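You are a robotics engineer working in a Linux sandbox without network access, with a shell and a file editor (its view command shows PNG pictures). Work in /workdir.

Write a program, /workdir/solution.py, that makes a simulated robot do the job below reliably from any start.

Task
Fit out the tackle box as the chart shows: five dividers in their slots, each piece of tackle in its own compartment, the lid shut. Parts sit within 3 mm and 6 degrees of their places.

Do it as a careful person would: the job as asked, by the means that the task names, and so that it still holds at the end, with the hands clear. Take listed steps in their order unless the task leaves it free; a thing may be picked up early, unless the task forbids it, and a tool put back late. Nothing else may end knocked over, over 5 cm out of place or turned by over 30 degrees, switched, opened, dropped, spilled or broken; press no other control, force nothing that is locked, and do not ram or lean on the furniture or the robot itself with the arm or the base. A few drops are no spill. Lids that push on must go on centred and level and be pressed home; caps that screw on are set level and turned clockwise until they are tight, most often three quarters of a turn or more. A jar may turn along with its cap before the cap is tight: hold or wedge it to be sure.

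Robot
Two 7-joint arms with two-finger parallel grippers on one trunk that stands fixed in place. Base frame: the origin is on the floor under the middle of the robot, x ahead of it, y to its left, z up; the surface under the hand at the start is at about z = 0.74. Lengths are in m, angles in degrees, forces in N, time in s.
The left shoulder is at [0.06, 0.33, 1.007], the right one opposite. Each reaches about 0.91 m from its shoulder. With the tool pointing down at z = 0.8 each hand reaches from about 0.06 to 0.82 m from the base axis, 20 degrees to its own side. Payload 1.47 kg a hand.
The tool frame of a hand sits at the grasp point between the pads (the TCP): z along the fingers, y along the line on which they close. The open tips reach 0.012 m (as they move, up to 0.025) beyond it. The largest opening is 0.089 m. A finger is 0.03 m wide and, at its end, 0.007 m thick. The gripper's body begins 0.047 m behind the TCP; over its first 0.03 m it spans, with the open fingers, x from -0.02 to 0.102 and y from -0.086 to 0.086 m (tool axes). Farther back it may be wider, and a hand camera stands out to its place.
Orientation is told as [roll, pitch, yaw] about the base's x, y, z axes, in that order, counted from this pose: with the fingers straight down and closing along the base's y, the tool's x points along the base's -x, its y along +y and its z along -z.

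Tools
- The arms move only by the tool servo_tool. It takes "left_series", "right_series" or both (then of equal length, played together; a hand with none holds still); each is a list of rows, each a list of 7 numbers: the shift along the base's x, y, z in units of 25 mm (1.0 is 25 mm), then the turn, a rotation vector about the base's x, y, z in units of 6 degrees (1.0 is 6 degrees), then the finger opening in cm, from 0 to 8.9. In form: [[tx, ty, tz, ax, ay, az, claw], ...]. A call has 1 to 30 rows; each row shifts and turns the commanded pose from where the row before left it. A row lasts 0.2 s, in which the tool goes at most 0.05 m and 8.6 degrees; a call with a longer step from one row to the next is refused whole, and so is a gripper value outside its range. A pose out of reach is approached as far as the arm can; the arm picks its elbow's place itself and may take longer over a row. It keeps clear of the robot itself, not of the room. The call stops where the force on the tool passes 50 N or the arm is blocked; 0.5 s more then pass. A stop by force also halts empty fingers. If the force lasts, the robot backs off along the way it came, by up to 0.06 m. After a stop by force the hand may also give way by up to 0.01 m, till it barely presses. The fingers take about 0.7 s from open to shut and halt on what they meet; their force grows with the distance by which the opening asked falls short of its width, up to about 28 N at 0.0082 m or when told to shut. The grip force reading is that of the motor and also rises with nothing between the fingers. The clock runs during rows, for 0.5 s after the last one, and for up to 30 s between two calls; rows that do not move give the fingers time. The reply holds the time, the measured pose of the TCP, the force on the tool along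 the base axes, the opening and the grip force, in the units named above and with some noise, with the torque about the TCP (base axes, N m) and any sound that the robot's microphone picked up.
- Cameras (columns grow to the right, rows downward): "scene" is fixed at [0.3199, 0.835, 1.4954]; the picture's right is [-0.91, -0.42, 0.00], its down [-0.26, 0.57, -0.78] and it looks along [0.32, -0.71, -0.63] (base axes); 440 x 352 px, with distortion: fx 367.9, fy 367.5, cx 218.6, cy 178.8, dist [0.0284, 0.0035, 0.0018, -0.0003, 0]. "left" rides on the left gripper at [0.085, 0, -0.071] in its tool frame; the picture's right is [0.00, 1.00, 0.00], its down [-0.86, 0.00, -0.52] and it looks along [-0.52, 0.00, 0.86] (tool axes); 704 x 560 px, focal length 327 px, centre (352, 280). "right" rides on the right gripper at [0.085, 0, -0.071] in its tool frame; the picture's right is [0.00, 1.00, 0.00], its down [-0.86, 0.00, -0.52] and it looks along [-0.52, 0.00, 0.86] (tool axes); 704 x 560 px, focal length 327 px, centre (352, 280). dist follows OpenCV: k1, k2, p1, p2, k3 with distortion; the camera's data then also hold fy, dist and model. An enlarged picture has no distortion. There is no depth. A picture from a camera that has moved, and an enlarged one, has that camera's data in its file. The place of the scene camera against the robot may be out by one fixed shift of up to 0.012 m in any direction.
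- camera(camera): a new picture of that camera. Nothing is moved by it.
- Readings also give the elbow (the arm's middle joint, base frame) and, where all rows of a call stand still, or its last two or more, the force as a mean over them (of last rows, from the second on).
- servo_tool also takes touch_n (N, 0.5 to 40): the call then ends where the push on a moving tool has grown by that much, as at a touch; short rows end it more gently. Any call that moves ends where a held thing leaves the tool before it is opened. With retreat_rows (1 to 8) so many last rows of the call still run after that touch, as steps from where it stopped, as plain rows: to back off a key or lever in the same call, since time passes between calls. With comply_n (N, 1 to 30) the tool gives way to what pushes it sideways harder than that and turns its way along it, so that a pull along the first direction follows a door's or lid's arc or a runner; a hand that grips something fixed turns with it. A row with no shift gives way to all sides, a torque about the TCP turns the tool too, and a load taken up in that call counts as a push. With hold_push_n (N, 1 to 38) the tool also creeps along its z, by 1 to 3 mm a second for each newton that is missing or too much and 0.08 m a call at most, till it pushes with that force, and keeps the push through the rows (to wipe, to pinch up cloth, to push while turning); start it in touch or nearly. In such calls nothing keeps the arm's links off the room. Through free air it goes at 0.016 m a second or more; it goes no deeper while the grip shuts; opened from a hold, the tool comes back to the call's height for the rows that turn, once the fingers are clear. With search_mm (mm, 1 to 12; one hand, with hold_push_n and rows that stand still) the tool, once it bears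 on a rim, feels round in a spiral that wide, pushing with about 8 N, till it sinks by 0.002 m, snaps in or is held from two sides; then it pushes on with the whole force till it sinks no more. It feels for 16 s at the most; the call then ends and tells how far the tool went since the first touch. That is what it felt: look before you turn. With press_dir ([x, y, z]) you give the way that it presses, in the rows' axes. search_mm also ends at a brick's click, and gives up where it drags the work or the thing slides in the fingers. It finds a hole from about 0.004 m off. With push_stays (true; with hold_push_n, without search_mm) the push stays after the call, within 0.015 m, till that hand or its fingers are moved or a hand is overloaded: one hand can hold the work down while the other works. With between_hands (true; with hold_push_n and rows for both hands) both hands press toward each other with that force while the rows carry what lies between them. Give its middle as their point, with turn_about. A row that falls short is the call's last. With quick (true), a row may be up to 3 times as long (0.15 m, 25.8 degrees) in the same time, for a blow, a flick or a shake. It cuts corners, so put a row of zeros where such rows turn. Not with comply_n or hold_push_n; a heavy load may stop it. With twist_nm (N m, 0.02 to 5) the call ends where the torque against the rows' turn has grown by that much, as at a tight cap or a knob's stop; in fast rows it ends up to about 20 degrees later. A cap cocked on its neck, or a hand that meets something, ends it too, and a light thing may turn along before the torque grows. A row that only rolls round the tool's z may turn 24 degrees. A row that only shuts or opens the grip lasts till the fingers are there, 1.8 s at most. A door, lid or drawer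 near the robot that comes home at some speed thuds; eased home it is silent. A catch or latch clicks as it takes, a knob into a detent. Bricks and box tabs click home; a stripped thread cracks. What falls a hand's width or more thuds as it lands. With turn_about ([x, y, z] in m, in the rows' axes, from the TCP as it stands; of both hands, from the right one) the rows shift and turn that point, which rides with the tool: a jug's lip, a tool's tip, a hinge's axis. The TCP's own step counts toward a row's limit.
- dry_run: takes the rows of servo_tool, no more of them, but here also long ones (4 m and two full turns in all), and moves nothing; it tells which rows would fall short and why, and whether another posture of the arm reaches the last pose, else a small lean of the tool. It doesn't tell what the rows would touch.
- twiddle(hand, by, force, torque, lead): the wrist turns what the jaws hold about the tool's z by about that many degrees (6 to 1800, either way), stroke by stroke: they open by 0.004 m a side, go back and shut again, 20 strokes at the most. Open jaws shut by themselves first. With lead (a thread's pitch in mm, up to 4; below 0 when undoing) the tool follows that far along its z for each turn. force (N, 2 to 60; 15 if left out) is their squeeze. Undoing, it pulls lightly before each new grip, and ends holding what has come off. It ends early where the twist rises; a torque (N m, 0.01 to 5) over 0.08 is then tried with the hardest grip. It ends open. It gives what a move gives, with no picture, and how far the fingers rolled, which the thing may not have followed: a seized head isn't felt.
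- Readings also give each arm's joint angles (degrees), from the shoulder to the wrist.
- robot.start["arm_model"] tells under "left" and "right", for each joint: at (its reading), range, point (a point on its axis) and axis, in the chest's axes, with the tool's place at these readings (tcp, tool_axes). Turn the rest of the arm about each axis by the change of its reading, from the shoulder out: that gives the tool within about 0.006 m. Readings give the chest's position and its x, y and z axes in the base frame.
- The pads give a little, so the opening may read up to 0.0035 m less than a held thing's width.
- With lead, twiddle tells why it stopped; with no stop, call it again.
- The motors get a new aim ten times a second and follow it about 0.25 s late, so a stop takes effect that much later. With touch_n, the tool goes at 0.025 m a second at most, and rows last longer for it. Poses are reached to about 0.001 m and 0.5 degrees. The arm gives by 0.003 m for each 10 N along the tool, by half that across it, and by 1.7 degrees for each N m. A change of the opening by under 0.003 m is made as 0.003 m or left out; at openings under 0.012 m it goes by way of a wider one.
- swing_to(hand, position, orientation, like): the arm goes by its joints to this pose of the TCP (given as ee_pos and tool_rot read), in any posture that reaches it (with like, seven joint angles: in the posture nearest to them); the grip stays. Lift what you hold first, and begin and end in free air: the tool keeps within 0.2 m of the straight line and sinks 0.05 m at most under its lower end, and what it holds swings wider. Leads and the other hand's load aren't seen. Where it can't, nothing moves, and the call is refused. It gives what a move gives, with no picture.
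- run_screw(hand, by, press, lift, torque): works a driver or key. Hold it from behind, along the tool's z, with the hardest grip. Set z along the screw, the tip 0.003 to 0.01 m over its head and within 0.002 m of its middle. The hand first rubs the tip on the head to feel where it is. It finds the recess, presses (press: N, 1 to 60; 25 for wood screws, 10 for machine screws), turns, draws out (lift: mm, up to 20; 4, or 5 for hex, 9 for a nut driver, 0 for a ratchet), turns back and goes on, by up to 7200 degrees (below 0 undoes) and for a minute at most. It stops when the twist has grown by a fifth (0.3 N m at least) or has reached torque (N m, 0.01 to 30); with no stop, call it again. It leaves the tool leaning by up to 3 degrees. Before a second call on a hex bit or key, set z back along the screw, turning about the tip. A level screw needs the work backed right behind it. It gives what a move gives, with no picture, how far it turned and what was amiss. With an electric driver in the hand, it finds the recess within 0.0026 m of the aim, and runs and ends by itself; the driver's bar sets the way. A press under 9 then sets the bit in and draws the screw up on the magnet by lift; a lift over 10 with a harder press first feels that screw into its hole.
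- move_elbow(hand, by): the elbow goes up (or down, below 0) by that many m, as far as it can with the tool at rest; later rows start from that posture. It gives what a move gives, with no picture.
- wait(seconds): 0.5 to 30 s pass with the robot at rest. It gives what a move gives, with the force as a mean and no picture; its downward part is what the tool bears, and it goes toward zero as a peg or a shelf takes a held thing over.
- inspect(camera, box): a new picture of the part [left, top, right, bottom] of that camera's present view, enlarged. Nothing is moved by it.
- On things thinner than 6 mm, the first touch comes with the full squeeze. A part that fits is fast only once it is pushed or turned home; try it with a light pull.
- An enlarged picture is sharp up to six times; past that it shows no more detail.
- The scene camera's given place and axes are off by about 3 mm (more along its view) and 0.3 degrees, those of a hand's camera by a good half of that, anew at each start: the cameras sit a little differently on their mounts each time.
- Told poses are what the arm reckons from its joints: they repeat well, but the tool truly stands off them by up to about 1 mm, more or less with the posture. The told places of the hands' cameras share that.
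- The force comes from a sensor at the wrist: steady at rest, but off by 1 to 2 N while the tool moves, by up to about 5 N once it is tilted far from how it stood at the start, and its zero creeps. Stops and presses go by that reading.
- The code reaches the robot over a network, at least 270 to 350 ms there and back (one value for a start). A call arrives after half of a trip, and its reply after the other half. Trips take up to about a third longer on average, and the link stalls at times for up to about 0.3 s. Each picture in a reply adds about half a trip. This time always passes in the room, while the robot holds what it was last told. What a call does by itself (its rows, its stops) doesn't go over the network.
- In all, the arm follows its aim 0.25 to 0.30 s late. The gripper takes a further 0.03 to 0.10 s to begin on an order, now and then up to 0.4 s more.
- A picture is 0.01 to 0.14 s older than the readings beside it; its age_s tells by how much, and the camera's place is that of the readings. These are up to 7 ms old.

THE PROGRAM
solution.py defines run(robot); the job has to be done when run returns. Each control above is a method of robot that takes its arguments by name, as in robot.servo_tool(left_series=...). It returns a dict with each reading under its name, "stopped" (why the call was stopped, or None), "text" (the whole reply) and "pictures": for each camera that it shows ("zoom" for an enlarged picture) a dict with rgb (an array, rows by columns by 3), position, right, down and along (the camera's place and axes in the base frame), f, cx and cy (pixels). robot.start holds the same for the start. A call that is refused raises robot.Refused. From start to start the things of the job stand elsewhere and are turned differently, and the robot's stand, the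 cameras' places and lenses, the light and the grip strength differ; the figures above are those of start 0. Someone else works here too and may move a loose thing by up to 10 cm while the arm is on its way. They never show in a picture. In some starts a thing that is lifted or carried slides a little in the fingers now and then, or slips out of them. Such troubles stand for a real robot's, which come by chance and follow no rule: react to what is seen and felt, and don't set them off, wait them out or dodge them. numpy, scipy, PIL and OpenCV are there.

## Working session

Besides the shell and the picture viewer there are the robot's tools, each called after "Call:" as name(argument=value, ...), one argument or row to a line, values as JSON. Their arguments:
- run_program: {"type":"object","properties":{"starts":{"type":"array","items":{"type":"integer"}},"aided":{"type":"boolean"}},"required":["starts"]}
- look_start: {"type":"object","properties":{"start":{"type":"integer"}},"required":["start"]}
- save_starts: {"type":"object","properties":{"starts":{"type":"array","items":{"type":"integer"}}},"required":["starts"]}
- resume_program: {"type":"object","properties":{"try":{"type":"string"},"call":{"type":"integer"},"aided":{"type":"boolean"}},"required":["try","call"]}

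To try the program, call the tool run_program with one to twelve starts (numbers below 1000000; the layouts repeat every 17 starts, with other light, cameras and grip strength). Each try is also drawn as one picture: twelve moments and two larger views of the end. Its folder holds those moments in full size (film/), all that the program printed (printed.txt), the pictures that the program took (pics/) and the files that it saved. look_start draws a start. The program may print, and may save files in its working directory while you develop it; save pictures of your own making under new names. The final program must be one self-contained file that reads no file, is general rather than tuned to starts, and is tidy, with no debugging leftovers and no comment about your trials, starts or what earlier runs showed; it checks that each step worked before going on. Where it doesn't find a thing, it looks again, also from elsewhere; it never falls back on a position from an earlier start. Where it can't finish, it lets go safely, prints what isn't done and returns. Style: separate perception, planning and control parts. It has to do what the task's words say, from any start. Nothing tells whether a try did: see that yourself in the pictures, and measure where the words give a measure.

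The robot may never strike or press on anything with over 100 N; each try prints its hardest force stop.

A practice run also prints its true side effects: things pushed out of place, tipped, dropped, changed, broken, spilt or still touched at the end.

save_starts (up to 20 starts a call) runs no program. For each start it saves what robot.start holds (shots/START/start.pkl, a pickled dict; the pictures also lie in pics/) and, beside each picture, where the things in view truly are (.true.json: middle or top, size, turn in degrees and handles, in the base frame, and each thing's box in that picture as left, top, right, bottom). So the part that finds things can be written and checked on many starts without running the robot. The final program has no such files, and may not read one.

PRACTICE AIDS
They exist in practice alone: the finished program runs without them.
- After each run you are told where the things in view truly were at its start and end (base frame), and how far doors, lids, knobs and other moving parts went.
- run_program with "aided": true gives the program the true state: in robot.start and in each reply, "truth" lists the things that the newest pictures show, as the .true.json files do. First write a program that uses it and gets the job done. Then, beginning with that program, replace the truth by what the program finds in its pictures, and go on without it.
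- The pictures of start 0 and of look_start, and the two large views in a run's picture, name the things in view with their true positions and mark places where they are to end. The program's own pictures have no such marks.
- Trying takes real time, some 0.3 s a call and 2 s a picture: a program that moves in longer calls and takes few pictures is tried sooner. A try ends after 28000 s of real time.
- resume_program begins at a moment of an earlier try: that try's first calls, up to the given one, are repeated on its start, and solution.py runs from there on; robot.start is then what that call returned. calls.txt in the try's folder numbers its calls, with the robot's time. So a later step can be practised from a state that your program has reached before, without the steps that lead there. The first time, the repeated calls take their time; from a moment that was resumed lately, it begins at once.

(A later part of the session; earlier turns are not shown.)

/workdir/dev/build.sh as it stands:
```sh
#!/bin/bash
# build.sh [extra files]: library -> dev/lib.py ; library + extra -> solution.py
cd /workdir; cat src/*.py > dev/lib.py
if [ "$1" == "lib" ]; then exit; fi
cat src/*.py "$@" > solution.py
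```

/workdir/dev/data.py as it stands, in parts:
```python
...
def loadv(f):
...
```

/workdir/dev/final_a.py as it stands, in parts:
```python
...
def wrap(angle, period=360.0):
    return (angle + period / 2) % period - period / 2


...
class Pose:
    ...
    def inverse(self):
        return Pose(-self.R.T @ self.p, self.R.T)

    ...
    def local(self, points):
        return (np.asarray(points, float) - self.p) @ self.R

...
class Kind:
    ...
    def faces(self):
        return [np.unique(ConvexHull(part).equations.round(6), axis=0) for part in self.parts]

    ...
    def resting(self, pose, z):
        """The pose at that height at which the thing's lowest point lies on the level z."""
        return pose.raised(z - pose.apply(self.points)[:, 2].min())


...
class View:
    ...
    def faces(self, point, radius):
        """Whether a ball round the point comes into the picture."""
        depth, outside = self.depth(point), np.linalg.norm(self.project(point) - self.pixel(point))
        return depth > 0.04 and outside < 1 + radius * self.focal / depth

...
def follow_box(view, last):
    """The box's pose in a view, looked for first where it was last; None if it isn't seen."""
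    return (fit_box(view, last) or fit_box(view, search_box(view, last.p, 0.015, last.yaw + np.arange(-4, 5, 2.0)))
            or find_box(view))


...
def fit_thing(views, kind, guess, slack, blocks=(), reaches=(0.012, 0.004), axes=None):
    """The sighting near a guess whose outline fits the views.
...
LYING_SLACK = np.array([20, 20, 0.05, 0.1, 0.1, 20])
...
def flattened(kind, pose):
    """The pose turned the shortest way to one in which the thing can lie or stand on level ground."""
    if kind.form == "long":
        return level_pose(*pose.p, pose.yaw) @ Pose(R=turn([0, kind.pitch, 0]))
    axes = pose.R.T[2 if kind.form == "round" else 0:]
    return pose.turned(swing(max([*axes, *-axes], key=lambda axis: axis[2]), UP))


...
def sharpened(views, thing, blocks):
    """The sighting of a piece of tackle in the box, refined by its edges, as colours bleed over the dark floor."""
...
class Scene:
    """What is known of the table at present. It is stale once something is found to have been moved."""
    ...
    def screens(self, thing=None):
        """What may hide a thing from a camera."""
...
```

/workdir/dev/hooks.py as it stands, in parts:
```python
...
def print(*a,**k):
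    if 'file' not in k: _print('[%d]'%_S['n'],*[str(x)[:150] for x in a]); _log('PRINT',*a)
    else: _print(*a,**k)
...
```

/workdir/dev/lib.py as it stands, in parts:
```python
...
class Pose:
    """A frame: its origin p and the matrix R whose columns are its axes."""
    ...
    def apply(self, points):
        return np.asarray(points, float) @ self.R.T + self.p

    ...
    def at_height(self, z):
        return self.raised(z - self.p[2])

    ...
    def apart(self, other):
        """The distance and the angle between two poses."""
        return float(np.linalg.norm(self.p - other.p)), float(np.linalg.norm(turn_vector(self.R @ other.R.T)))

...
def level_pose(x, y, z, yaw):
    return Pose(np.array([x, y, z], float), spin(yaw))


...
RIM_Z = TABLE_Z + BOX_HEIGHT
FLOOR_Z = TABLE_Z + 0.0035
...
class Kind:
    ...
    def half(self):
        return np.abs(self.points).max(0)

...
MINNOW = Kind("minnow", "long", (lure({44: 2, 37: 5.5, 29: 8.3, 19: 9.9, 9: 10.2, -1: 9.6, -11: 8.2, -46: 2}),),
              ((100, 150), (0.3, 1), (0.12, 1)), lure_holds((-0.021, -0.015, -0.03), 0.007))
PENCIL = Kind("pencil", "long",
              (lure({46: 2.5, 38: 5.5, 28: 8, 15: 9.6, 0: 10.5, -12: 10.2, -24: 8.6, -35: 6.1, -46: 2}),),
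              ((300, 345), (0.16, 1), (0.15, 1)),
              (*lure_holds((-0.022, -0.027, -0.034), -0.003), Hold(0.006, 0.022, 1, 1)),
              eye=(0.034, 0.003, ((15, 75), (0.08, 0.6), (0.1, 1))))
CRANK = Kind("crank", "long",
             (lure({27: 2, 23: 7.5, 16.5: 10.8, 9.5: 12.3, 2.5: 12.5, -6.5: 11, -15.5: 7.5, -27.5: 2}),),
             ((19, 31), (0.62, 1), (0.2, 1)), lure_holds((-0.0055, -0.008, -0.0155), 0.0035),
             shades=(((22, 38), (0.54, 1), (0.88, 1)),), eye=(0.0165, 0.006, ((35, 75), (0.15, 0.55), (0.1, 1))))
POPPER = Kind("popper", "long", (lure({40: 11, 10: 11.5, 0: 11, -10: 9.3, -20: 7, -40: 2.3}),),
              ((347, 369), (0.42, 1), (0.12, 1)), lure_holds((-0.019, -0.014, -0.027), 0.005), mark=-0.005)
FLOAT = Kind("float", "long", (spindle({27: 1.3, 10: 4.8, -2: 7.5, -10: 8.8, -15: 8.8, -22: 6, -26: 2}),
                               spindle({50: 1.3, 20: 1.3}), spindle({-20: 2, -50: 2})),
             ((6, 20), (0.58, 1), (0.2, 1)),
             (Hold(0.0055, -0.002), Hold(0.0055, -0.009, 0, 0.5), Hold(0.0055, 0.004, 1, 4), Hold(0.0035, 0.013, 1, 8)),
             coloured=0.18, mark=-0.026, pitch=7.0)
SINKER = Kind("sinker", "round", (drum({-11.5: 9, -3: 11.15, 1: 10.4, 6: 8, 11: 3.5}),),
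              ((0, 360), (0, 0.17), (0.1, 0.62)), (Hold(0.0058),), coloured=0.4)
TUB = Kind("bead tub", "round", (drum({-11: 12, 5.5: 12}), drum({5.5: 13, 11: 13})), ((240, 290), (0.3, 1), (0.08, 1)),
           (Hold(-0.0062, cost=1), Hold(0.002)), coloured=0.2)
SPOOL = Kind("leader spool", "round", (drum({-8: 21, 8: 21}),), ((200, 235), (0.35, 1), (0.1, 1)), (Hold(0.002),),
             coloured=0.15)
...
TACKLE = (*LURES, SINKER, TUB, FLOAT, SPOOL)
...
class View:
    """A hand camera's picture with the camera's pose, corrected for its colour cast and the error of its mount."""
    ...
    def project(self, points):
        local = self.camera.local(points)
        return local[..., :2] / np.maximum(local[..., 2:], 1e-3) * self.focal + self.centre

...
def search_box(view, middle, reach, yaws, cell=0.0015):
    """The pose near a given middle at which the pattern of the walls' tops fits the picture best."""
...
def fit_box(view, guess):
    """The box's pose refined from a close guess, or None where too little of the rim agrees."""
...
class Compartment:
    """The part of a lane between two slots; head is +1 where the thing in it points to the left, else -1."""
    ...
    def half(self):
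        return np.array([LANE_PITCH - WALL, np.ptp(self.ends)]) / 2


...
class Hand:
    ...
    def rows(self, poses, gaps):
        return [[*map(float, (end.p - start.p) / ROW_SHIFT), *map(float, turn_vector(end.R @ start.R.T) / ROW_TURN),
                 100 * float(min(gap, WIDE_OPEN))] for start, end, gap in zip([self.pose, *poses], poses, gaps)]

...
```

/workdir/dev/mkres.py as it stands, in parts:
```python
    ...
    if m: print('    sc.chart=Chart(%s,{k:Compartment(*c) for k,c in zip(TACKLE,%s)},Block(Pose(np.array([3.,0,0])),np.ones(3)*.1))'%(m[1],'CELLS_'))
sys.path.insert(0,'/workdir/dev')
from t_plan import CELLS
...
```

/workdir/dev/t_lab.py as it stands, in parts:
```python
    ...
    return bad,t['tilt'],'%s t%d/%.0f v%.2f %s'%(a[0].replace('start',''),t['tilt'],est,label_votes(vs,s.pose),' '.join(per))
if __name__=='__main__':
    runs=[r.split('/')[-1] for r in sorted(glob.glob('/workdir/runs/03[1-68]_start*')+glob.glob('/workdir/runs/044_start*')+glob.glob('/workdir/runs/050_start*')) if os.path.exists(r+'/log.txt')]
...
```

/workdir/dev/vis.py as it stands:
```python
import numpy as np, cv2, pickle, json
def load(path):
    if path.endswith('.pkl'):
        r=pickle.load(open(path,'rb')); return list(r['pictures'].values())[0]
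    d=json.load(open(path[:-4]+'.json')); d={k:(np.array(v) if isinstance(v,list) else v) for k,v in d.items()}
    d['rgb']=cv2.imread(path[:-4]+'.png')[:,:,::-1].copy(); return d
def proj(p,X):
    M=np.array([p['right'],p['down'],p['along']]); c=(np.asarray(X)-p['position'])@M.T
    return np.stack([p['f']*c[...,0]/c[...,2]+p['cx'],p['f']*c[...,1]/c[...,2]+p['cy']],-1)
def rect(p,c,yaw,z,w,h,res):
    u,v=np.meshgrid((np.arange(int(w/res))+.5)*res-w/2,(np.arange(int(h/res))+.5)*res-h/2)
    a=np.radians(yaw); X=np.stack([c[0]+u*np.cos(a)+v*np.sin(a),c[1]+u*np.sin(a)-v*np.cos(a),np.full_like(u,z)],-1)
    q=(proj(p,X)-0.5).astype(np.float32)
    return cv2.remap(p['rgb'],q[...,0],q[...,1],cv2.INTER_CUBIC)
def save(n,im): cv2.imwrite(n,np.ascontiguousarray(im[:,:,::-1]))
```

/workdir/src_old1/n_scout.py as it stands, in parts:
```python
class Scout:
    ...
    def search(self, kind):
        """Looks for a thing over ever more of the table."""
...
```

```bash
cd /workdir && cat src/d_box.py | sed -n 60,145p; sed -n 1,36p src/f_chart.py; cat runs/052_start409/pics/482_right.json; cat dev/t_plan.py | head -12; cat src/m_control.py | sed -n 1,140p
```

```text
    return good & (view.sample(box_green(view), found) > 0.5), view.project(found)


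def rim_misfit(view, box, good, pixels):
    """How far, in mm, the found stations lie off the walls of a box at that pose."""
    return 1000 * ((box.local(view.on_level(pixels, box.p[2])) - RIM_POINTS) * RIM_ACROSS).sum(1)[good]


def outline_agrees(view, box):
    """Whether the green ends at each of the box's sides; its walls alone also fit when a whole lane off."""
    body = Block.spanning((*-BOX_HALF, -BOX_HEIGHT), (*BOX_HALF, 0), box).grown(0.002)
    ground = view.colour((0, 45), (0, 0.54), (0.12, 1)) | view.colour((0, 360), (0, 0.08), (0.3, 1))
    green = box_green(view) & (view.sat > 0.2)
    lines = [(-0.003, 0.0), (0.0, -0.016), (0.005, -BOX_HEIGHT), *((out, 0.0) for out in (0.005, 0.015, 0.03, 0.045))]
    for axis, sign, (out, height) in product((0, 1), (-1, 1), lines):
        points = grid([sign * (BOX_HALF[axis] + out)], np.linspace(-0.95, 0.95, 24) * BOX_HALF[1 - axis], [height])
        points = box.apply(points[:, [axis, 1 - axis, 2]])
        shown = ~view.hidden(view.project(points), view.depth(points))
        if out > 0:
            shown &= body.entry(view.camera.p, points - view.camera.p) == np.inf
        if shown.sum() > 4 and view.sample(green if out > 0 else ground, points[shown]).mean() > 0.7:
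            return False
    return True


def fit_box(view, guess):
    """The box's pose refined from a close guess, or None where too little of the rim agrees."""
    values = np.array([*guess.p * 1000, guess.yaw])

    def pose(v):
        return level_pose(*v[:3] / 1000, v[3])

    for reach in (0.004, 0.002, 0.001):
        good, pixels = measure_rim(view, pose(values), reach)
        if good.sum() < 12:
            return None
        values = least_squares(lambda v: np.append(rim_misfit(view, pose(v), good, pixels), (v[2] - RIM_Z * 1000) / 10),
                               values, loss="cauchy", f_scale=reach * 250).x
    agree = RIM_POINTS[good][np.abs(rim_misfit(view, pose(values), good, pixels)) < 0.5]
    at_ends = np.abs(agree[:, 1]) > BOX_HALF[1] - WALL
    if len(agree) < 22 or at_ends.sum() < 3 or len(np.unique(agree[~at_ends, 0])) < 3:
        return None
    return pose(values) if outline_agrees(view, pose(values)) else None


def find_box(view):
    """The box's pose from the whole picture, or None."""
    mask = cv2.morphologyEx((box_green(view) & (view.sat > 0.2)).astype(np.uint8), cv2.MORPH_OPEN, np.ones((7, 7)))
    _, _, stats, middles = cv2.connectedComponentsWithStats(mask)
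    for index in 1 + np.argsort(-stats[1:, cv2.CC_STAT_AREA])[:2]:
        rough = search_box(view, view.on_level(middles[index], RIM_Z - 0.01), 0.09, np.arange(-45, 46, 2.0))
        for lanes in (0, 1, -1):
            box = fit_box(view, rough.shifted(lanes * LANE_PITCH * rough.R[:, 0]))
            if box is not None:
                return box
    return None


def follow_box(view, last):
    """The box's pose in a view, looked for first where it was last; None if it isn't seen."""
    return (fit_box(view, last) or fit_box(view, search_box(view, last.p, 0.015, last.yaw + np.arange(-4, 5, 2.0)))
            or find_box(view))


def rims_agree(views, box):
    return all((np.abs(rim_misfit(view, box, *measure_rim(view, box, 0.001))) < 0.5).sum() >= 20 for view in views)


def calibrate_mount(views, boxes):
    """The camera's mount error that makes several views of the box agree, and the box's pose."""
    measured = [measure_rim(view, box, 0.001) for view, box in zip(views, boxes)]

    def unpack(v):
        return Pose(v[:3] / 1000, turn(v[3:6])), level_pose(v[6] / 1000, v[7] / 1000, RIM_Z, v[8])

    def misfit(v):
        error, box = unpack(v)
        for view in views:
            view.camera = view.told @ error
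        parts = [rim_misfit(view, box, *found) for view, found in zip(views, measured)]
        return np.concatenate(parts + [v[:3] / 10, v[3:6] * 2])

    start = np.array([0, 0, 0, 0, 0, 0, *boxes[0].p[:2] * 1000, boxes[0].yaw])
    rough = least_squares(misfit, start, loss="soft_l1", f_scale=0.5).x
    return unpack(least_squares(misfit, rough, loss="cauchy", f_scale=0.4).x)


# ---- The chart -------------------------------------------------------------------------------------------------------

PALE_GREEN = ((60, 130), (0.08, 0.42), (0.3, 1))


@dataclass(frozen=True)
class Compartment:
    """The part of a lane between two slots; head is +1 where the thing in it points to the left, else -1."""
    lane: int
    left: int
    right: int
    head: int = 1

    @property
    def ends(self):
        return np.array([slot_y(self.right) + DIVIDER.half[1] * (self.right <= SLOTS),
                         slot_y(self.left) - DIVIDER.half[1] * (self.left > 0)])

    @property
    def middle(self):
        return np.array([lane_x(self.lane), self.ends.mean(), 0.0])

    @property
    def half(self):
        return np.array([LANE_PITCH - WALL, np.ptp(self.ends)]) / 2


@dataclass(frozen=True, eq=False)
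class Chart:
    """What the chart asks for, and the room that it takes up."""
    slots: list
    compartments: dict
    block: Block


{"position": [0.5626, -0.0078, 0.9163], "right": [0.0012, 0.9636, 0.2674], "down": [0.854, -0.1401, 0.5011], "along": [0.5203, 0.2278, -0.8231], "f": 326.9, "cx": 352.0, "cy": 280.0, "age_s": 0.04}import sys,time; sys.path.insert(0,'dev')
from t_fit import *
from truth import truth
CELLS={MINNOW:(2,0,3),PENCIL:(2,3,6),CRANK:(1,0,2),POPPER:(1,2,5),SINKER:(1,5,6),TUB:(0,0,1),FLOAT:(0,1,4),SPOOL:(0,4,6)}
SL=[(0,1),(0,4),(1,2),(1,5),(2,3)]
def scene_of(s):
    T=truth(s); g=lambda n:[t for t in T if n in t['name']]
    b=[t for t in T if t['name']=='tackle box'][0]; sc=Scene(level_pose(*b['centre'][:2],RIM_Z,b['yaw']+90))
    for t in g('tackle board'): sc.board=level_pose(*t['centre'][:2],.746,t['yaw']+90)
    for t in g('divider board'): sc.rack=level_pose(*t['centre'][:2],.746,t['yaw']+90)
    for n,k in K.items():
        for t in g(n)[:1]:

# ======================================================================================================================
# Control
# ======================================================================================================================

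ROW_SHIFT, ROW_TURN, MAX_ROWS = 0.025, 6.0, 30
HOME_JOINTS = [-20.0, -30.0, 0.0, 139.0, 0.0, 71.0, -160.0]


class Setback(Exception):
    """A step that didn't work out; the job goes on from what is seen next."""


class Lost(Setback):
    """A thing that was looked for everywhere."""


class Rig:
    """The robot with its latest readings and its two hands."""

    def __init__(self, robot):
        self.robot = robot
        self.readings = dict(robot.start)
        self.hands = self.left, self.right = Hand(self, "left"), Hand(self, "right")

    def call(self, control, **arguments):
        try:
            reply = getattr(self.robot, control)(**arguments)
        except self.robot.Refused as refusal:
            raise Setback(f"{control} was refused: {refusal}") from refusal
        if control != "dry_run":
            self.readings.update(reply)
        return reply


class Hand:
    """One arm with its gripper and camera."""

    def __init__(self, rig, side):
        self.rig, self.side = rig, side
        self.sign = 1 if side == "left" else -1
        self.reach = Reach.of(rig.readings, side)
        self.first_picture = rig.readings["pictures"].get(side) or self.picture()
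        self.white = np.ones(3, np.float32)
        self.mount_error = Pose()
        self.asked_gap = WIDE_OPEN
        self.load = None

    def reading(self, name):
        return self.rig.readings[f"{self.side}_{name}"]

    @property
    def other(self):
        return self.rig.right if self is self.rig.left else self.rig.left

    @property
    def pose(self):
        angles = Rotation.from_euler("xyz", self.reading("tool_rot"), degrees=True)
        return Pose(np.array(self.reading("ee_pos"), float), angles.as_matrix() @ FINGERS_DOWN)

    @property
    def gap(self):
        return float(self.reading("finger_gap"))

    @property
    def blocks(self):
        return hand_blocks(self.pose, self.gap)

    @property
    def wound_yaw(self):
        """The tool's yaw, counted on through full turns as the last joint counts it."""
        expected = heading(self.pose.p - self.reading("elbow")) + self.sign * (180 + self.reading("joint angles")[6])
        return expected + wrap(lean_and_yaw(self.pose.R)[1] - expected)

    def picture(self):
        return self.rig.call("camera", camera=self.side)["pictures"][self.side]

    def look(self, at=None, zoom=1.0):
        """A new view; with a zoom, of the part of the picture round a point."""
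        if at is None:
            picture = self.picture()
        else:
            size = np.array(self.first_picture["rgb"].shape[1::-1])
            local = (self.pose @ CAMERA).local(at)
            middle = local[:2] / local[2] * self.first_picture["f"] + size / 2
            corner = np.clip(middle - size / zoom / 2, 0, size - size / zoom)
            box = [int(value) for value in (*corner, *(corner + size / zoom))]
            picture = self.rig.call("inspect", camera=self.side, box=box)["pictures"]["zoom"]
        return View(picture, self.side, self.mount_error, self.white, self.blocks + self.other.blocks)

    def rows(self, poses, gaps):
        return [[*map(float, (end.p - start.p) / ROW_SHIFT), *map(float, turn_vector(end.R @ start.R.T) / ROW_TURN),
                 100 * float(min(gap, WIDE_OPEN))] for start, end, gap in zip([self.pose, *poses], poses, gaps)]

    def play(self, poses, gaps, **options):
        """Goes through the poses, one a row; gives why it was stopped, or None.

        Each further call begins with the last pose of the one before, which makes up for any lag.
        """
        for first in range(0, max(len(poses) - 1, 1), MAX_ROWS - 1):
            rows = self.rows(poses[first:first + MAX_ROWS], gaps[first:first + MAX_ROWS])
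            self.asked_gap = rows[-1][-1] / 100
            reply = self.rig.call("servo_tool", **{f"{self.side}_series": rows}, **options)
            if reply["stopped"] or self.pose.apart(poses[first + len(rows) - 1])[0] > 0.008:
                return reply["stopped"] or "the arm fell short"
        return None

    def move(self, *goals, gap=None, step=0.04, **options):
        poses = self.reach.sweep(self.pose, self.wound_yaw, goals, step, min(7.5, step * 400))
        return self.play(poses, [self.asked_gap if gap is None else gap] * len(poses), **options)

    def grip(self, gap):
        self.play([self.pose], [gap])

    def can_reach(self, *goals):
        poses = self.reach.sweep(self.pose, self.wound_yaw, goals, 0.3, 60.0)
        reply = self.rig.call("dry_run", **{f"{self.side}_series": self.rows(poses, [self.asked_gap] * len(poses))})
        return "fall short" not in reply["text"]

    def holds(self, width):
        """Whether the shut fingers have stopped on a thing of about that width."""
        return max(0.6 * width - 0.002, 0.0012) < self.gap < width + 0.006

    def check_load(self):
        if self.load is not None and not self.holds(self.load.width):
            raise Setback(f"the {self.load.kind.name} slipped out")


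class Mover:
    """Takes the hands from place to place round what stands on the table."""

    def __init__(self, rig, scene):
        self.rig, self.scene = rig, scene

    def route(self, hand, goal, gap):
        obstacles = self.scene.obstacles() + [block.grown(0.015) for block in hand.other.blocks]
        return plan_route(hand.reach, hand.pose, hand.wound_yaw, goal, max(gap, hand.gap), obstacles, hand.load)

    def travel(self, hand, goal, gap=None):
        """Takes a hand to a goal; if it doesn't get there, again with its partner parked, then from a new posture."""
```

```bash
cd /workdir && cat > dev/t_end.py <<'EOF'
import sys,glob,json; sys.path.insert(0,'/workdir/dev')
from lib import *
CELLS={MINNOW:(2,0,3),PENCIL:(2,3,6),CRANK:(1,0,2),POPPER:(1,2,5),SINKER:(1,5,6),TUB:(0,0,1),FLOAT:(0,1,4),SPOOL:(0,4,6)}
def load(f,white=np.ones(3,np.float32)):
    d=json.load(open(f[:-4]+'.json')); d['rgb']=cv2.imread(f)[:,:,::-1]
    v=View(d,'left' if 'left' in f else 'right',Pose(),white,[]); v.name=f.split('/')[-1][:-4]; return v
def close_views(run,box,n=2,near=0.26):
    out=[]
    for f in sorted(glob.glob(f'runs/{run}/pics/*t.png'))[::-1]:
        d=json.load(open(f[:-4]+'.json'))
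        if np.linalg.norm(np.array(d['position'])-box.p)>near: continue
        v=load(f); b=fit_box(v,search_box(v,box.p,0.015,box.yaw+np.arange(-4,5,2.0)))
        if b is None: continue
        box=b; out.append((v,b))
        if len(out)==n: break
    return out
def rect(v,b,kind,z,px=5,half=(0.03,0.062)):
    c=Compartment(*CELLS[kind])
    xs=np.arange(half[0],-half[0],-0.001/px); ys=np.arange(half[1],-half[1],-0.001/px)
    P=np.stack(np.meshgrid(xs,ys,[z-RIM_Z],indexing='ij'),-1)[:,:,0]+c.middle
    uv=v.project(b.apply(P.reshape(-1,3))).reshape(len(xs),len(ys),2).astype(np.float32)
    im=cv2.remap((v.rgb[:,:,::-1]**0.8*255).astype(np.uint8),uv[...,0],uv[...,1],cv2.INTER_CUBIC)
    h,w=im.shape[:2]
    for s in(-1,1):
        x=int(w/2+s*kind.half[0]*1000*px); cv2.line(im,(x,0),(x,h),(0,255,255),1)
    cv2.line(im,(0,h//2),(w,h//2),(0,255,255),1)
    return im
if __name__=='__main__':
    kind={k.name[:2]:k for k in TACKLE}[sys.argv[1]]; rows=[]
    for l in open('dev/r052.txt'):
        s,b,*_=l.split('|')
        if s not in sys.argv[2:]: continue
        b=[float(x) for x in b.split()]; box=level_pose(b[0]/1000,b[1]/1000,RIM_Z,b[2]+90)
        row=[]
        for v,bb in close_views('052_start'+s,box,3):
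            im=rect(v,bb,kind,FLOOR_Z+0.008,4); cv2.putText(im,s+' '+v.name+' %.0f'%(1000*bb.apart(box.at_height(bb.p[2]))[0]),(3,15),0,0.5,(255,255,255),1); row.append(im)
        rows.append(np.hstack(row))
    cv2.imwrite('/tmp/v2.png',np.vstack(rows))
EOF
python3 dev/t_end.py cr 403 404 408 409 411
```

```text
(no output)
```

View /tmp/v2.png

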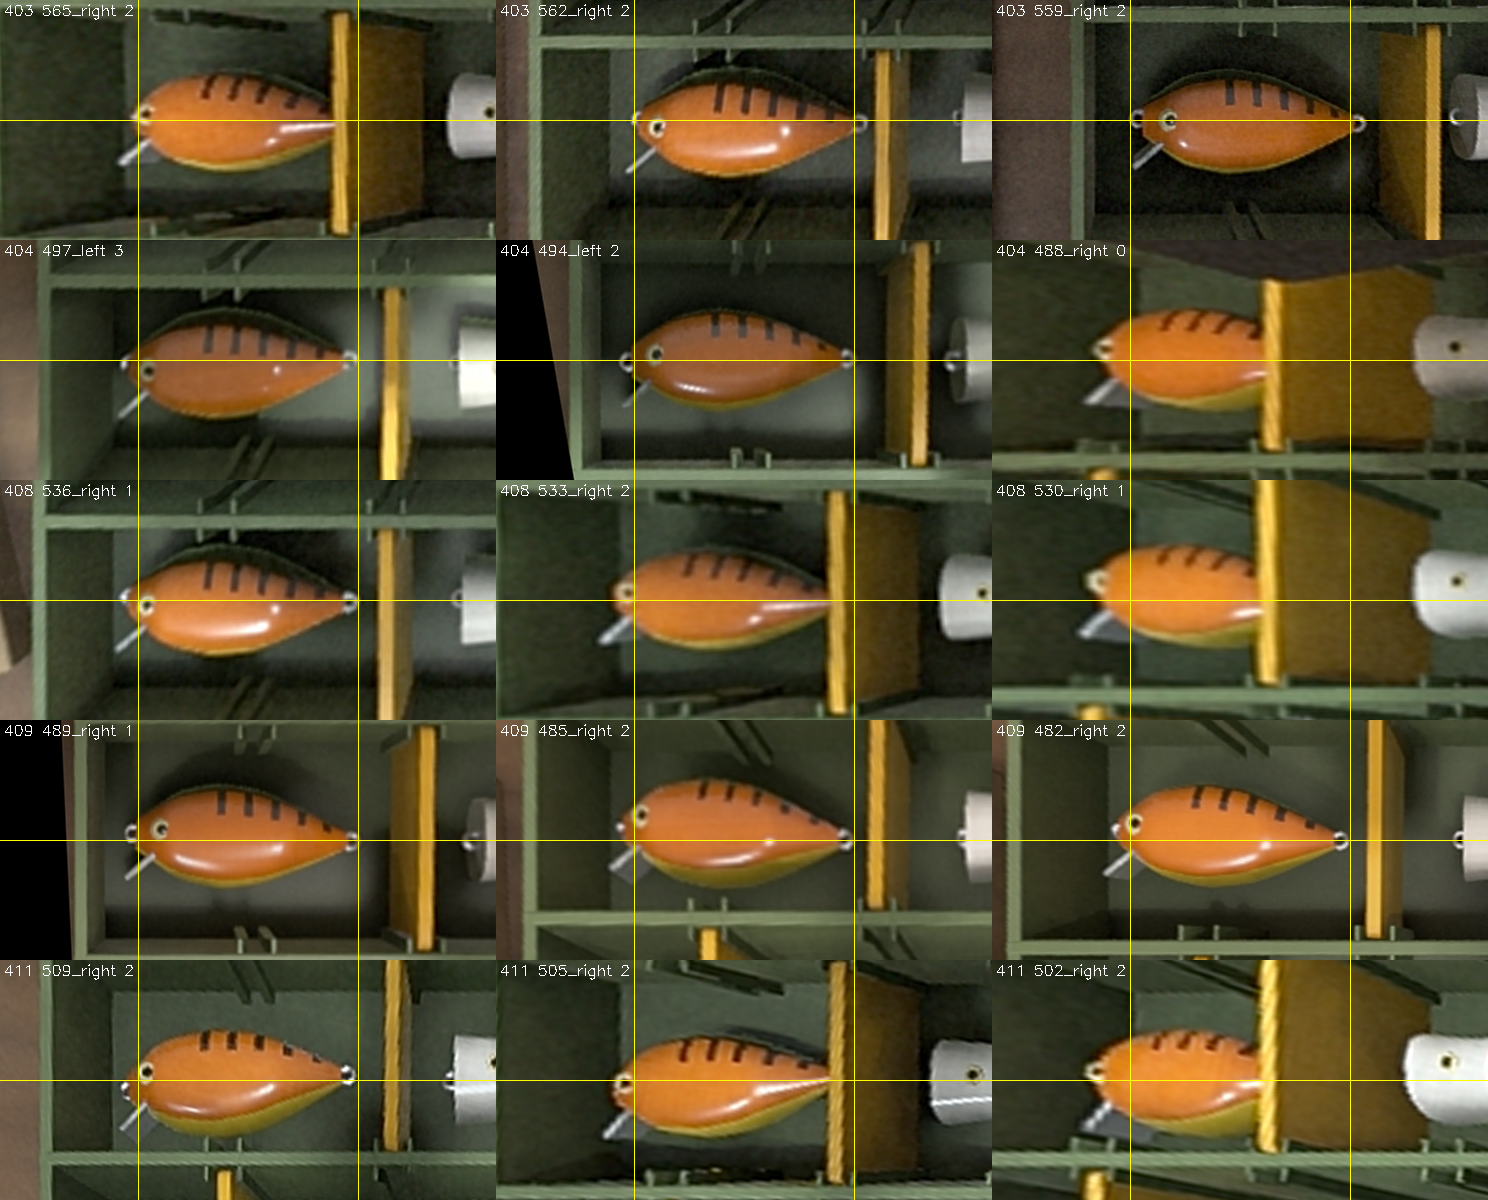

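```bash
cd /workdir && cat > dev/t_end2.py <<'EOF'
from t_end import *
tiles=[]
for l in open(sys.argv[1]):
    s,b,*_=l.split('|'); b=[float(x) for x in b.split()]; box=level_pose(b[0]/1000,b[1]/1000,RIM_Z,b[2]+90)
    run=glob.glob('runs/%s_start%s'%(sys.argv[2],s))[0].split('/')[1]
    c=Compartment(*CELLS[SINKER]); vs=close_views(run,box,12)
    def ob(vb):
        d=vb[1].local(vb[0].camera.p)-c.middle; return abs(d[1])/d[2]+0.5*abs(d[0])/d[2]+(5 if not vb[0].faces(vb[1].apply(c.middle),0) else 0)
    v,bb=min(vs,key=ob)
    im=rect(v,bb,SINKER,FLOOR_Z+0.008,5,(0.03,0.03)); cv2.putText(im,s+' '+v.name,(3,15),0,0.5,(255,255,255),1); tiles.append(im[:300,:300])
while len(tiles)%4: tiles.append(tiles[0]*0)
cv2.imwrite('/tmp/v2.png',np.vstack([np.hstack(tiles[i:i+4]) for i in range(0,len(tiles),4)]))
EOF
cd /workdir && PYTHONPATH=dev python3 dev/t_end2.py dev/r052.txt 052
```

```text
Traceback (most recent call last):
  File "/workdir/dev/t_end2.py", line 1, in <module>
    from t_end import *
  File "/workdir/dev/t_end.py", line 2, in <module>
    from lib import *
  File "/workdir/dev/lib.py", line 12, in <module>
    import cv2
ModuleNotFoundError: No module named 'cv2'
```

View /tmp/v2.png

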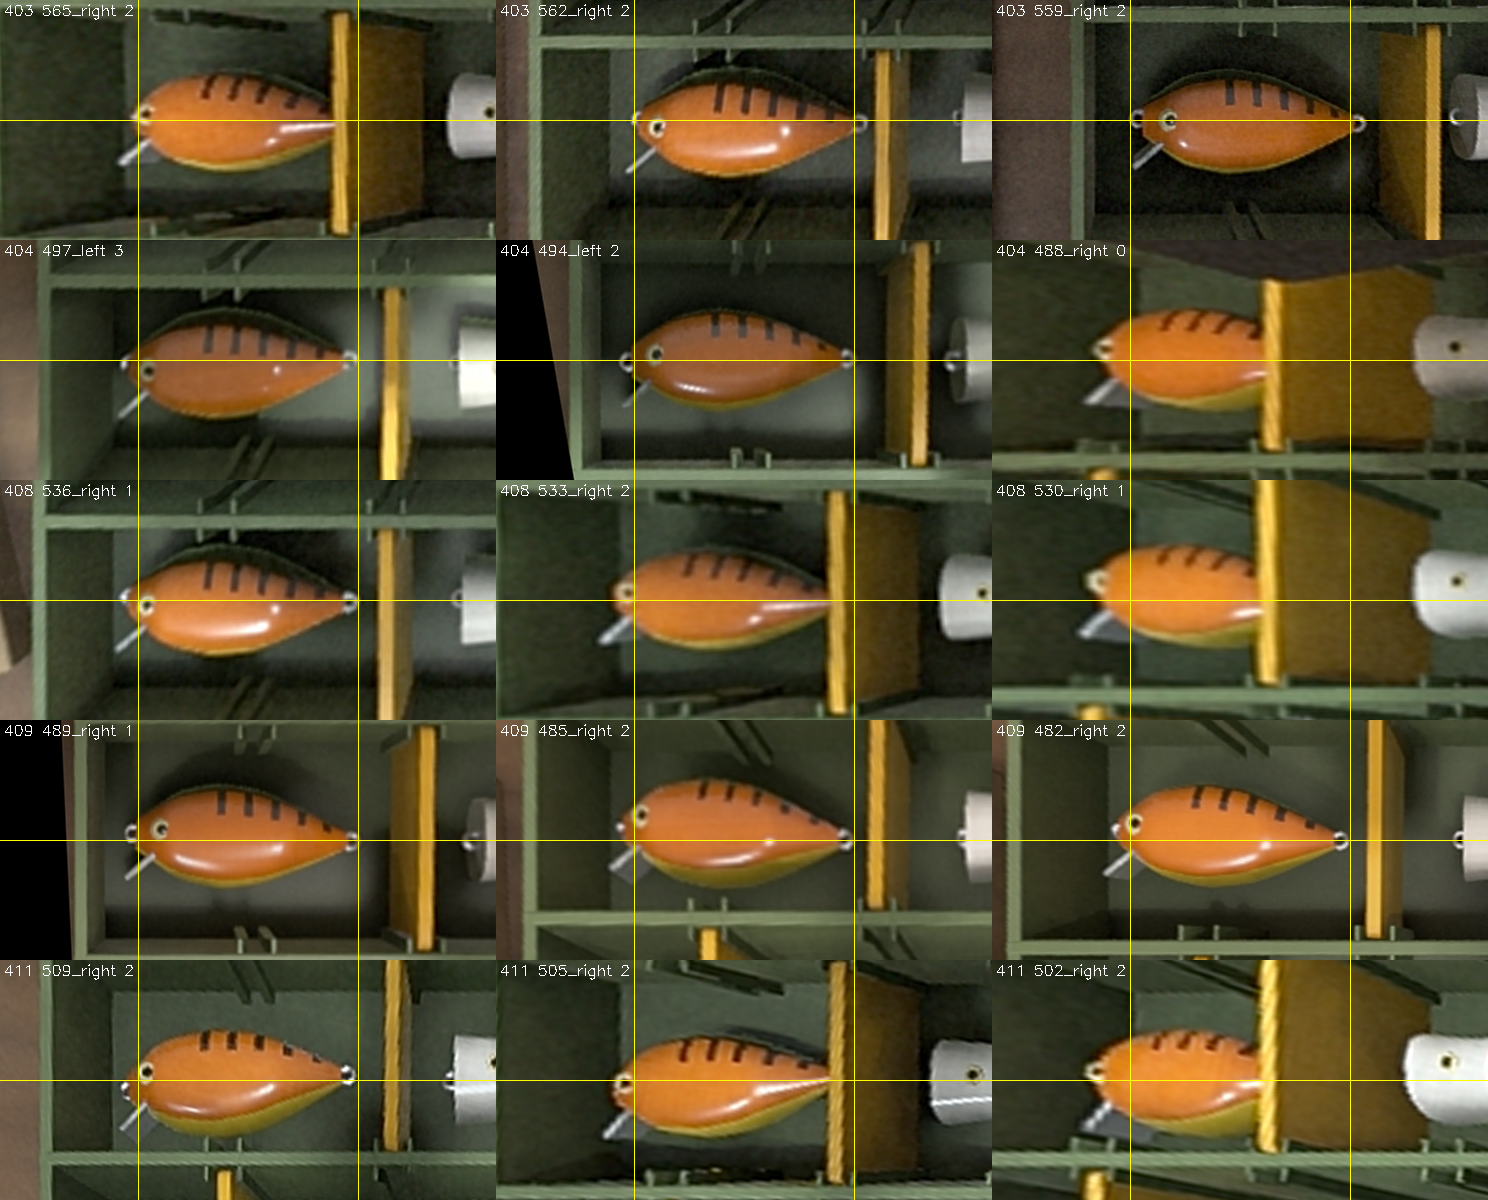

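```bash
cd /workdir && python3 dev/t_end2.py dev/r052.txt 052
```

```text
(no output)
```

View /tmp/v2.png

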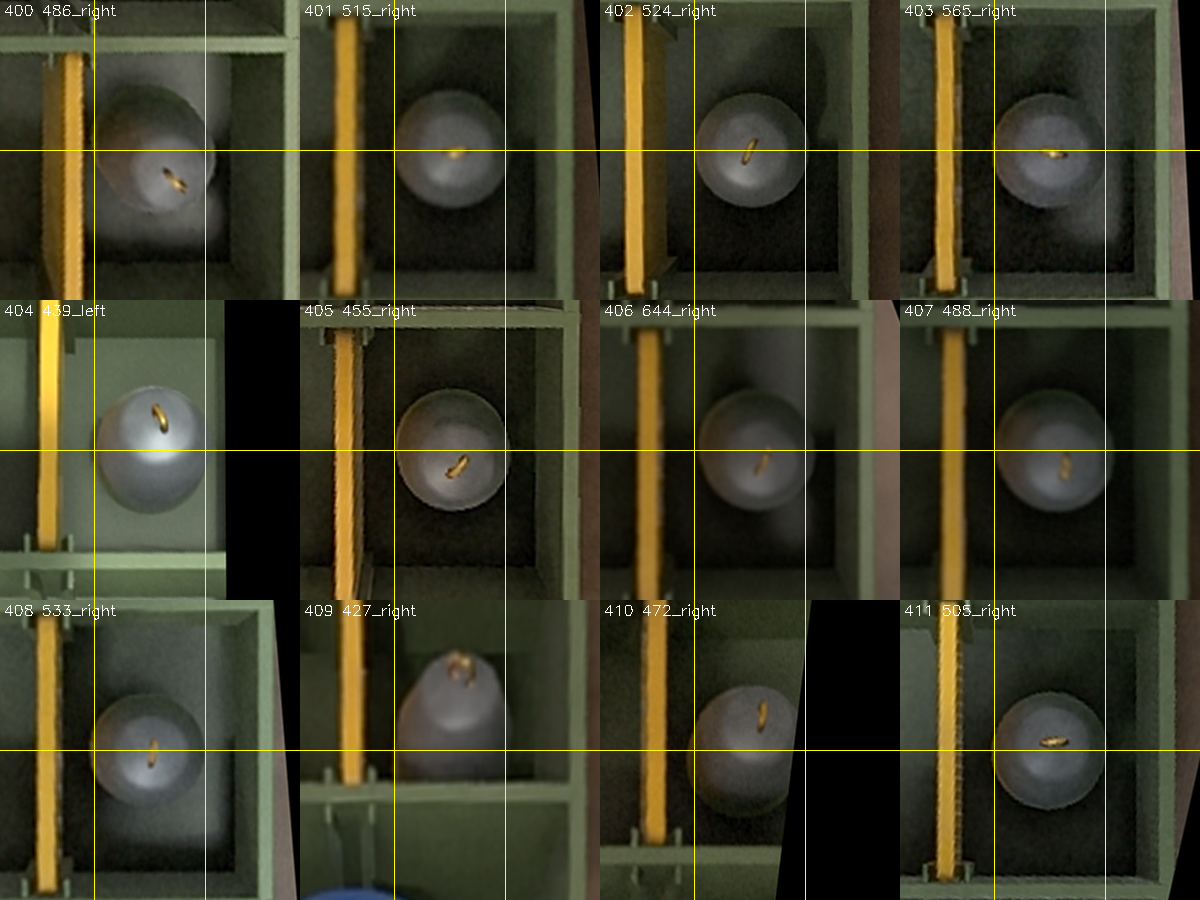

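```bash
cd /workdir && cat dev/ib.py; cat dev/t_ib7.py; cat dev/data.py | head -40; cat dev/t_fit.py | head -30; ls runs/050_start317 | head; nproc
```

```text
from t_drop import *
import pickle
def prep(r):
    kind,vs,sc,th,t=load(r[0]); bl=sc.screens(th); s=FS(sc).come_to_rest(vs,sight_again(vs,th,sc.things,bl),bl)
    b=[x for v in vs for x in v.d['truth'] if x['name']=='tackle box'][0]
    return r[0],s.pose.p,s.pose.R
def get(c):
    kind,vs,sc,th,t=load(c[0]); b=[x for v in vs for x in v.d['truth'] if x['name']=='tackle box'][0]
    def err(pose):
        e=sc.box.R.T@((pose.p-sc.box.p)-(np.array(t['centre'])-[*b['centre'][:2],RIM_Z]))*1000
        return e[0],e[1],0 if kind.form=='round' else wrap(pose.yaw-t['yaw']-180,180)
    return kind,vs,sc,sc.screens(th),Pose(c[1],c[2]),err
def evaluate(methods,names):
    C=[c for c in pickle.load(open('/workdir/dev/ib.pkl','rb')) if c[0][1] in names]
    global _M; _M=methods
    with mp.Pool(2) as p: R=p.map(_one,C)
    for n in names:
        for i,m in enumerate(methods):
            A=np.array([r[i] for c,r in zip(C,R) if c[0][1]==n])
            print('%-8s %-10s mean %5.1f %5.1f %5.1f sd %4.1f %4.1f %4.1f max %.1f'%(n[:8],m,*A.mean(0),*A.std(0),np.hypot(A[:,0],A[:,1]).max()))
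    return C,R
def _one(c):
    kind,vs,sc,bl,pose,err=get(c)
    return [err(f(vs,kind,pose,bl)) for f in _M.values()]
if __name__=='__main__':
    R=pickle.load(open('/tmp/inbox.pkl','rb'))
    with mp.Pool(2) as p: pickle.dump(p.map(prep,R),open('/workdir/dev/ib.pkl','wb'))
    evaluate({'now':lambda vs,k,p,bl:p},[k.name for k in TACKLE])
from ib import *
C=[c for c in pickle.load(open('dev/ib.pkl','rb')) if c[0][1]==sys.argv[1]]; R=[]
for c in C:
    kind,vs,sc,bl,pose,err=get(c); s=sharpened(vs,fit_lying(vs,kind,pose,bl),bl); e=err(s.pose); R.append((np.hypot(*e[:2]),c,e,s,vs,bl))
print(' '.join('%.1f,%.1f,%.0f'%r[2] for r in R)); ims=[]
for _,c,e,s,vs,bl in sorted(R,key=lambda r:-r[0])[:6]:
    print(c[0],np.round(e,1)); ims+=[drawb(v,s.kind,s.pose,bl,0.0,.04,260) for v in vs]
mont('dev/a.png',ims,6)
import sys,glob,pickle; sys.path.insert(0,'/workdir/dev')
from lib import *
from vis import load
def loadv(f):
    d=pickle.load(open(f,'rb'))
    import os; g=float(os.environ.get('GAIN',1))
    if g!=1: d['pic']['rgb']=np.clip(d['pic']['rgb']*g,0,255).astype(np.uint8)
    if 'white' in d: w=d['white']
    else:
        s=int(f.split('_start')[1].split('/')[0]); n=f.split('/')[-1]
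        w=white_point(load(f'/workdir/shots/{s}/pics/000_'+('left' if n.startswith(('Ls','div','hover','heldL')) else 'right')+'.png'))
    if 'hands' in d: hands=[Block(Pose(p,R),h) for p,R,h in d['hands']]
    else: hands=[b.moved(Pose(*d['tool'])) for b in finger_blocks(d['gap'])+body_blocks(d['gap'])]
    v=View(d['pic'],d.get('side'),Pose(),w,hands); v.d=d; return v
def tr(v,name):
    r=[t for t in v.d['truth'] if name in t['name']]; return r[0] if r else None
def save(n,im): cv2.imwrite(n,np.ascontiguousarray((np.clip(im,0,1)*255).astype(np.uint8)[:,:,::-1]))
NAMES=['minnow','pencil','crank','popper','sinker','tub','float','spool']
def rectv(v,c,yaw,w,h,res):
    u,t=np.meshgrid((np.arange(int(w/res))+.5)*res-w/2,(np.arange(int(h/res))+.5)*res-h/2)
    X=level_pose(*c,yaw).apply(np.stack([u,-t,0*u],-1)); q=v.project(X).astype(np.float32)
    return cv2.remap(v.rgb,q[...,0],q[...,1],cv2.INTER_CUBIC)
import sys,time; sys.path.insert(0,'dev')
from data import *
K=dict(zip(NAMES,(MINNOW,PENCIL,CRANK,POPPER,SINKER,TUB,FLOAT,SPOOL)))
def draw(v,kind,pose,reach=0.004,size=0.06,px=200):
    im=(np.clip(v.rgb,0,1)*255).astype(np.uint8).copy(); q=v.project(pose.p); r=size*v.focal/v.depth(pose.p); k=px/2/r
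    M=np.array([[k,0,px/2-k*q[0]],[0,k,px/2-k*q[1]]]); im=cv2.warpAffine(im,M,(px,px),flags=cv2.INTER_CUBIC)
    for o in outlines(v,kind,pose): cv2.polylines(im,[np.round((o*k+M[:,2])*8).astype(np.int32)],True,(0,255,255),1,cv2.LINE_AA,3)
    for p in border(v,kind,pose,reach,()): cv2.circle(im,tuple(np.round(p*k+M[:,2]).astype(int).tolist()),0,(255,0,0),2)
    return im
if __name__=='__main__':
  rows=[]
  for s in (0,1,4,6):
    row=[]
    for n,kind in K.items():
        V=[loadv(f) for f in sorted(glob.glob(f'runs/007_start{s}/{n}[01].pkl'))]; t=tr(V[0],n); c=np.array(t['centre'])
        g=level_pose(*c,t['yaw']+180)
        if n=='tub' and t['tilt']>45: continue
        t0=time.time(); r=fit_thing(V,kind,g.shifted([0.003,-0.002,0.003]).turned([0,0,5]),np.array([20,20,8,3 if kind.form=='long' else 10,10,30.]))
        print(s,n,((r.pose.p-c)*1000).round(1),'yaw',round(wrap(r.pose.yaw-g.yaw),1),'tilt',round(np.degrees(np.arccos(r.pose.R[2,2]))),t['tilt'],'m',round(r.match,2),'%.2fs'%(time.time()-t0))
        row.append(np.vstack([draw(v,kind,r.pose,size=max(kind.half)*1.2+0.005) for v in (V+V)[:2]]))
    rows.append(np.hstack((row+[row[0]*0]*8)[:8]))
  save('dev/a.png',np.vstack(rows)/255)
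calls.txt
film
film.png
log.txt
pics
printed.txt
solution.py
v006.pkl
v008.pkl
v010.pkl
2
```

```bash
cd /workdir && dev/build.sh lib && cat > dev/jb.py <<'EOF'
import sys,re,glob,pickle,os,multiprocessing as mp; sys.path.insert(0,'/workdir/dev')
from data import *
from t_end import CELLS
KN={k.name:k for k in TACKLE}; KEY={'bead tub':'tub','leader spool':'spool'}
def cases(pat):
    out=[]
    for f in sorted(sum((glob.glob(p) for p in pat),[])):
        for l in open(f):
            m=re.search(r'inspect True (.*?) m(\S+) err (\S+) yaw (\S+) tilt (\S+)/(\S+) OFF (\S+) y(\S+) \[(\d+), (\d+)\]',l)
            if m and m[1] in KN and os.path.exists(os.path.dirname(f)+'/v%03d.pkl'%int(m[9])):
                t=float(m[6]); k=KN[m[1]]
                if min(t,180-t)<12 or k is FLOAT: out.append((os.path.dirname(f),m[1],int(m[9]),int(m[10])))
    return out
def get(c):
    kind=KN[c[1]]; vs=[loadv(c[0]+'/v%03d.pkl'%n) for n in c[2:]]; d=vs[-1].d
    last=Pose(*d['box']); boxes=[follow_box(v,last) for v in vs]
    if any(b is None for b in boxes): return None
    sc=Scene(boxes[-1].at_height(RIM_Z)); sc.seated=set(d['seated'])
    T=[t for v in vs for t in v.d['truth']]
    t=[x for x in T if KEY.get(c[1],c[1]) in x['name']]; b=[x for x in T if x['name']=='tackle box']
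    if not t or not b or t[-1]['centre'][2]>0.757: return None
    t,b=t[-1],b[-1]
    true=sc.box.R.T@(np.array(t['centre'])-[*b['centre'][:2],RIM_Z])
    def err(pose):
        e=(sc.box.local(pose.p)-true)*1000
        return e[0],e[1],0 if kind.form=='round' else wrap(pose.yaw-t['yaw']-180,180)
    yaw=t['yaw']+180
    if kind.form=='long' and abs(wrap(yaw-sc.box.yaw-90))>90 and kind is FLOAT: yaw+=180
    pose=kind.resting(flattened(kind,level_pose(*sc.box.apply(true),yaw)),FLOOR_Z)
    return kind,vs,boxes,sc,sc.screens(),pose,err
def _one(c):
    g=get(c)
    if g is None: return None
    kind,vs,boxes,sc,bl,pose,err=g
    out=[]
    for f in _M.values():
        cams=[v.camera for v in vs]
        out.append(err(f(vs,boxes,sc,kind,pose,bl)))
        for v,cam in zip(vs,cams): v.camera=cam
    return out
def evaluate(methods,names,pat=('runs/03[4-9]*/log.txt','runs/04*/log.txt','runs/05*/log.txt')):
    global _M; _M=methods
    C=[c for c in cases(pat) if c[1] in names]
    with mp.Pool(2) as p: R=p.map(_one,C)
    for n in names:
        for i,m in enumerate(methods):
            A=np.array([r[i] for c,r in zip(C,R) if r and c[1]==n])
            print('%-8s %-10s n%3d mean %5.1f %5.1f %5.1f sd %4.2f %4.2f %4.1f max %.1f'%(n[:8],m,len(A),*A.mean(0),*A.std(0),np.hypot(A[:,0],A[:,1]).max()))
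    return C,R
def now(vs,boxes,sc,kind,pose,bl):
    return sharpened(vs,fit_thing(vs,kind,pose,LYING_SLACK,bl,(0.007,0.004),np.eye(3)),bl).pose
def rough(vs,boxes,sc,kind,pose,bl):
    return fit_thing(vs,kind,pose,LYING_SLACK,bl,(0.007,0.004),np.eye(3)).pose
def tied(vs,boxes,sc,kind,pose,bl):
    for v,b in zip(vs,boxes): v.camera=sc.box@b.inverse()@v.camera
    return now(vs,boxes,sc,kind,pose,bl)
if __name__=='__main__':
    evaluate(dict(rough=rough,now=now,tied=tied),[k.name for k in TACKLE])
EOF
time python3 dev/jb.py
```

```text
minnow   rough      n 40 mean   1.2  -0.1   0.2 sd 1.46 1.24  0.7 max 4.6
minnow   now        n 40 mean   1.2  -0.4  -0.1 sd 0.70 0.74  0.5 max 3.2
minnow   tied       n 40 mean   1.3  -0.3  -0.1 sd 0.64 0.71  0.5 max 3.0
pencil   rough      n 40 mean   0.3   0.6  -0.5 sd 1.08 1.16  0.6 max 3.3
pencil   now        n 40 mean  -0.0  -0.7  -0.1 sd 0.80 0.93  0.5 max 2.8
pencil   tied       n 40 mean   0.0  -0.6  -0.0 sd 0.67 0.80  0.5 max 2.2
crank    rough      n 36 mean  -1.1  -1.2   1.3 sd 0.92 1.13  1.1 max 3.7
crank    now        n 36 mean  -0.2  -1.1  -0.3 sd 0.85 0.54  0.9 max 2.6
crank    tied       n 36 mean  -0.1  -1.1  -0.2 sd 0.75 0.53  0.9 max 2.7
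popper   rough      n 32 mean  -0.1  -1.8  -0.3 sd 1.46 1.78  1.0 max 4.3
popper   now        n 32 mean  -0.0  -0.2  -0.4 sd 0.71 1.06  0.4 max 3.6
popper   tied       n 32 mean  -0.0  -0.2  -0.4 sd 0.60 1.00  0.5 max 3.5
sinker   rough      n 37 mean  -1.0   1.3   0.0 sd 1.65 1.63  0.0 max 5.7
sinker   now        n 37 mean  -1.0   1.3   0.0 sd 1.65 1.63  0.0 max 5.7
sinker   tied       n 37 mean  -1.0   1.3   0.0 sd 1.50 1.53  0.0 max 5.8
bead tub rough      n 45 mean  -0.2   0.1   0.0 sd 1.57 1.45  0.0 max 4.5
bead tub now        n 45 mean   0.1   0.2   0.0 sd 0.70 0.78  0.0 max 2.4
bead tub tied       n 45 mean   0.2   0.1   0.0 sd 0.65 0.77  0.0 max 2.2
float    rough      n 59 mean  -0.4  -2.3   0.4 sd 0.82 1.01  0.7 max 5.6
float    now        n 59 mean  -0.2  -0.2  -0.1 sd 0.62 0.59  0.4 max 1.6
float    tied       n 59 mean  -0.1  -0.2  -0.1 sd 0.53 0.62  0.4 max 1.7
leader s rough      n 30 mean  -0.1   0.1   0.0 sd 1.30 1.38  0.0 max 3.1
leader s now        n 30 mean   0.1  -0.1   0.0 sd 0.61 0.73  0.0 max 1.9
leader s tied       n 30 mean   0.1  -0.1   0.0 sd 0.56 0.61  0.0 max 1.7
real	2m13.648s
user	4m2.937s
sys	0m9.265s
```

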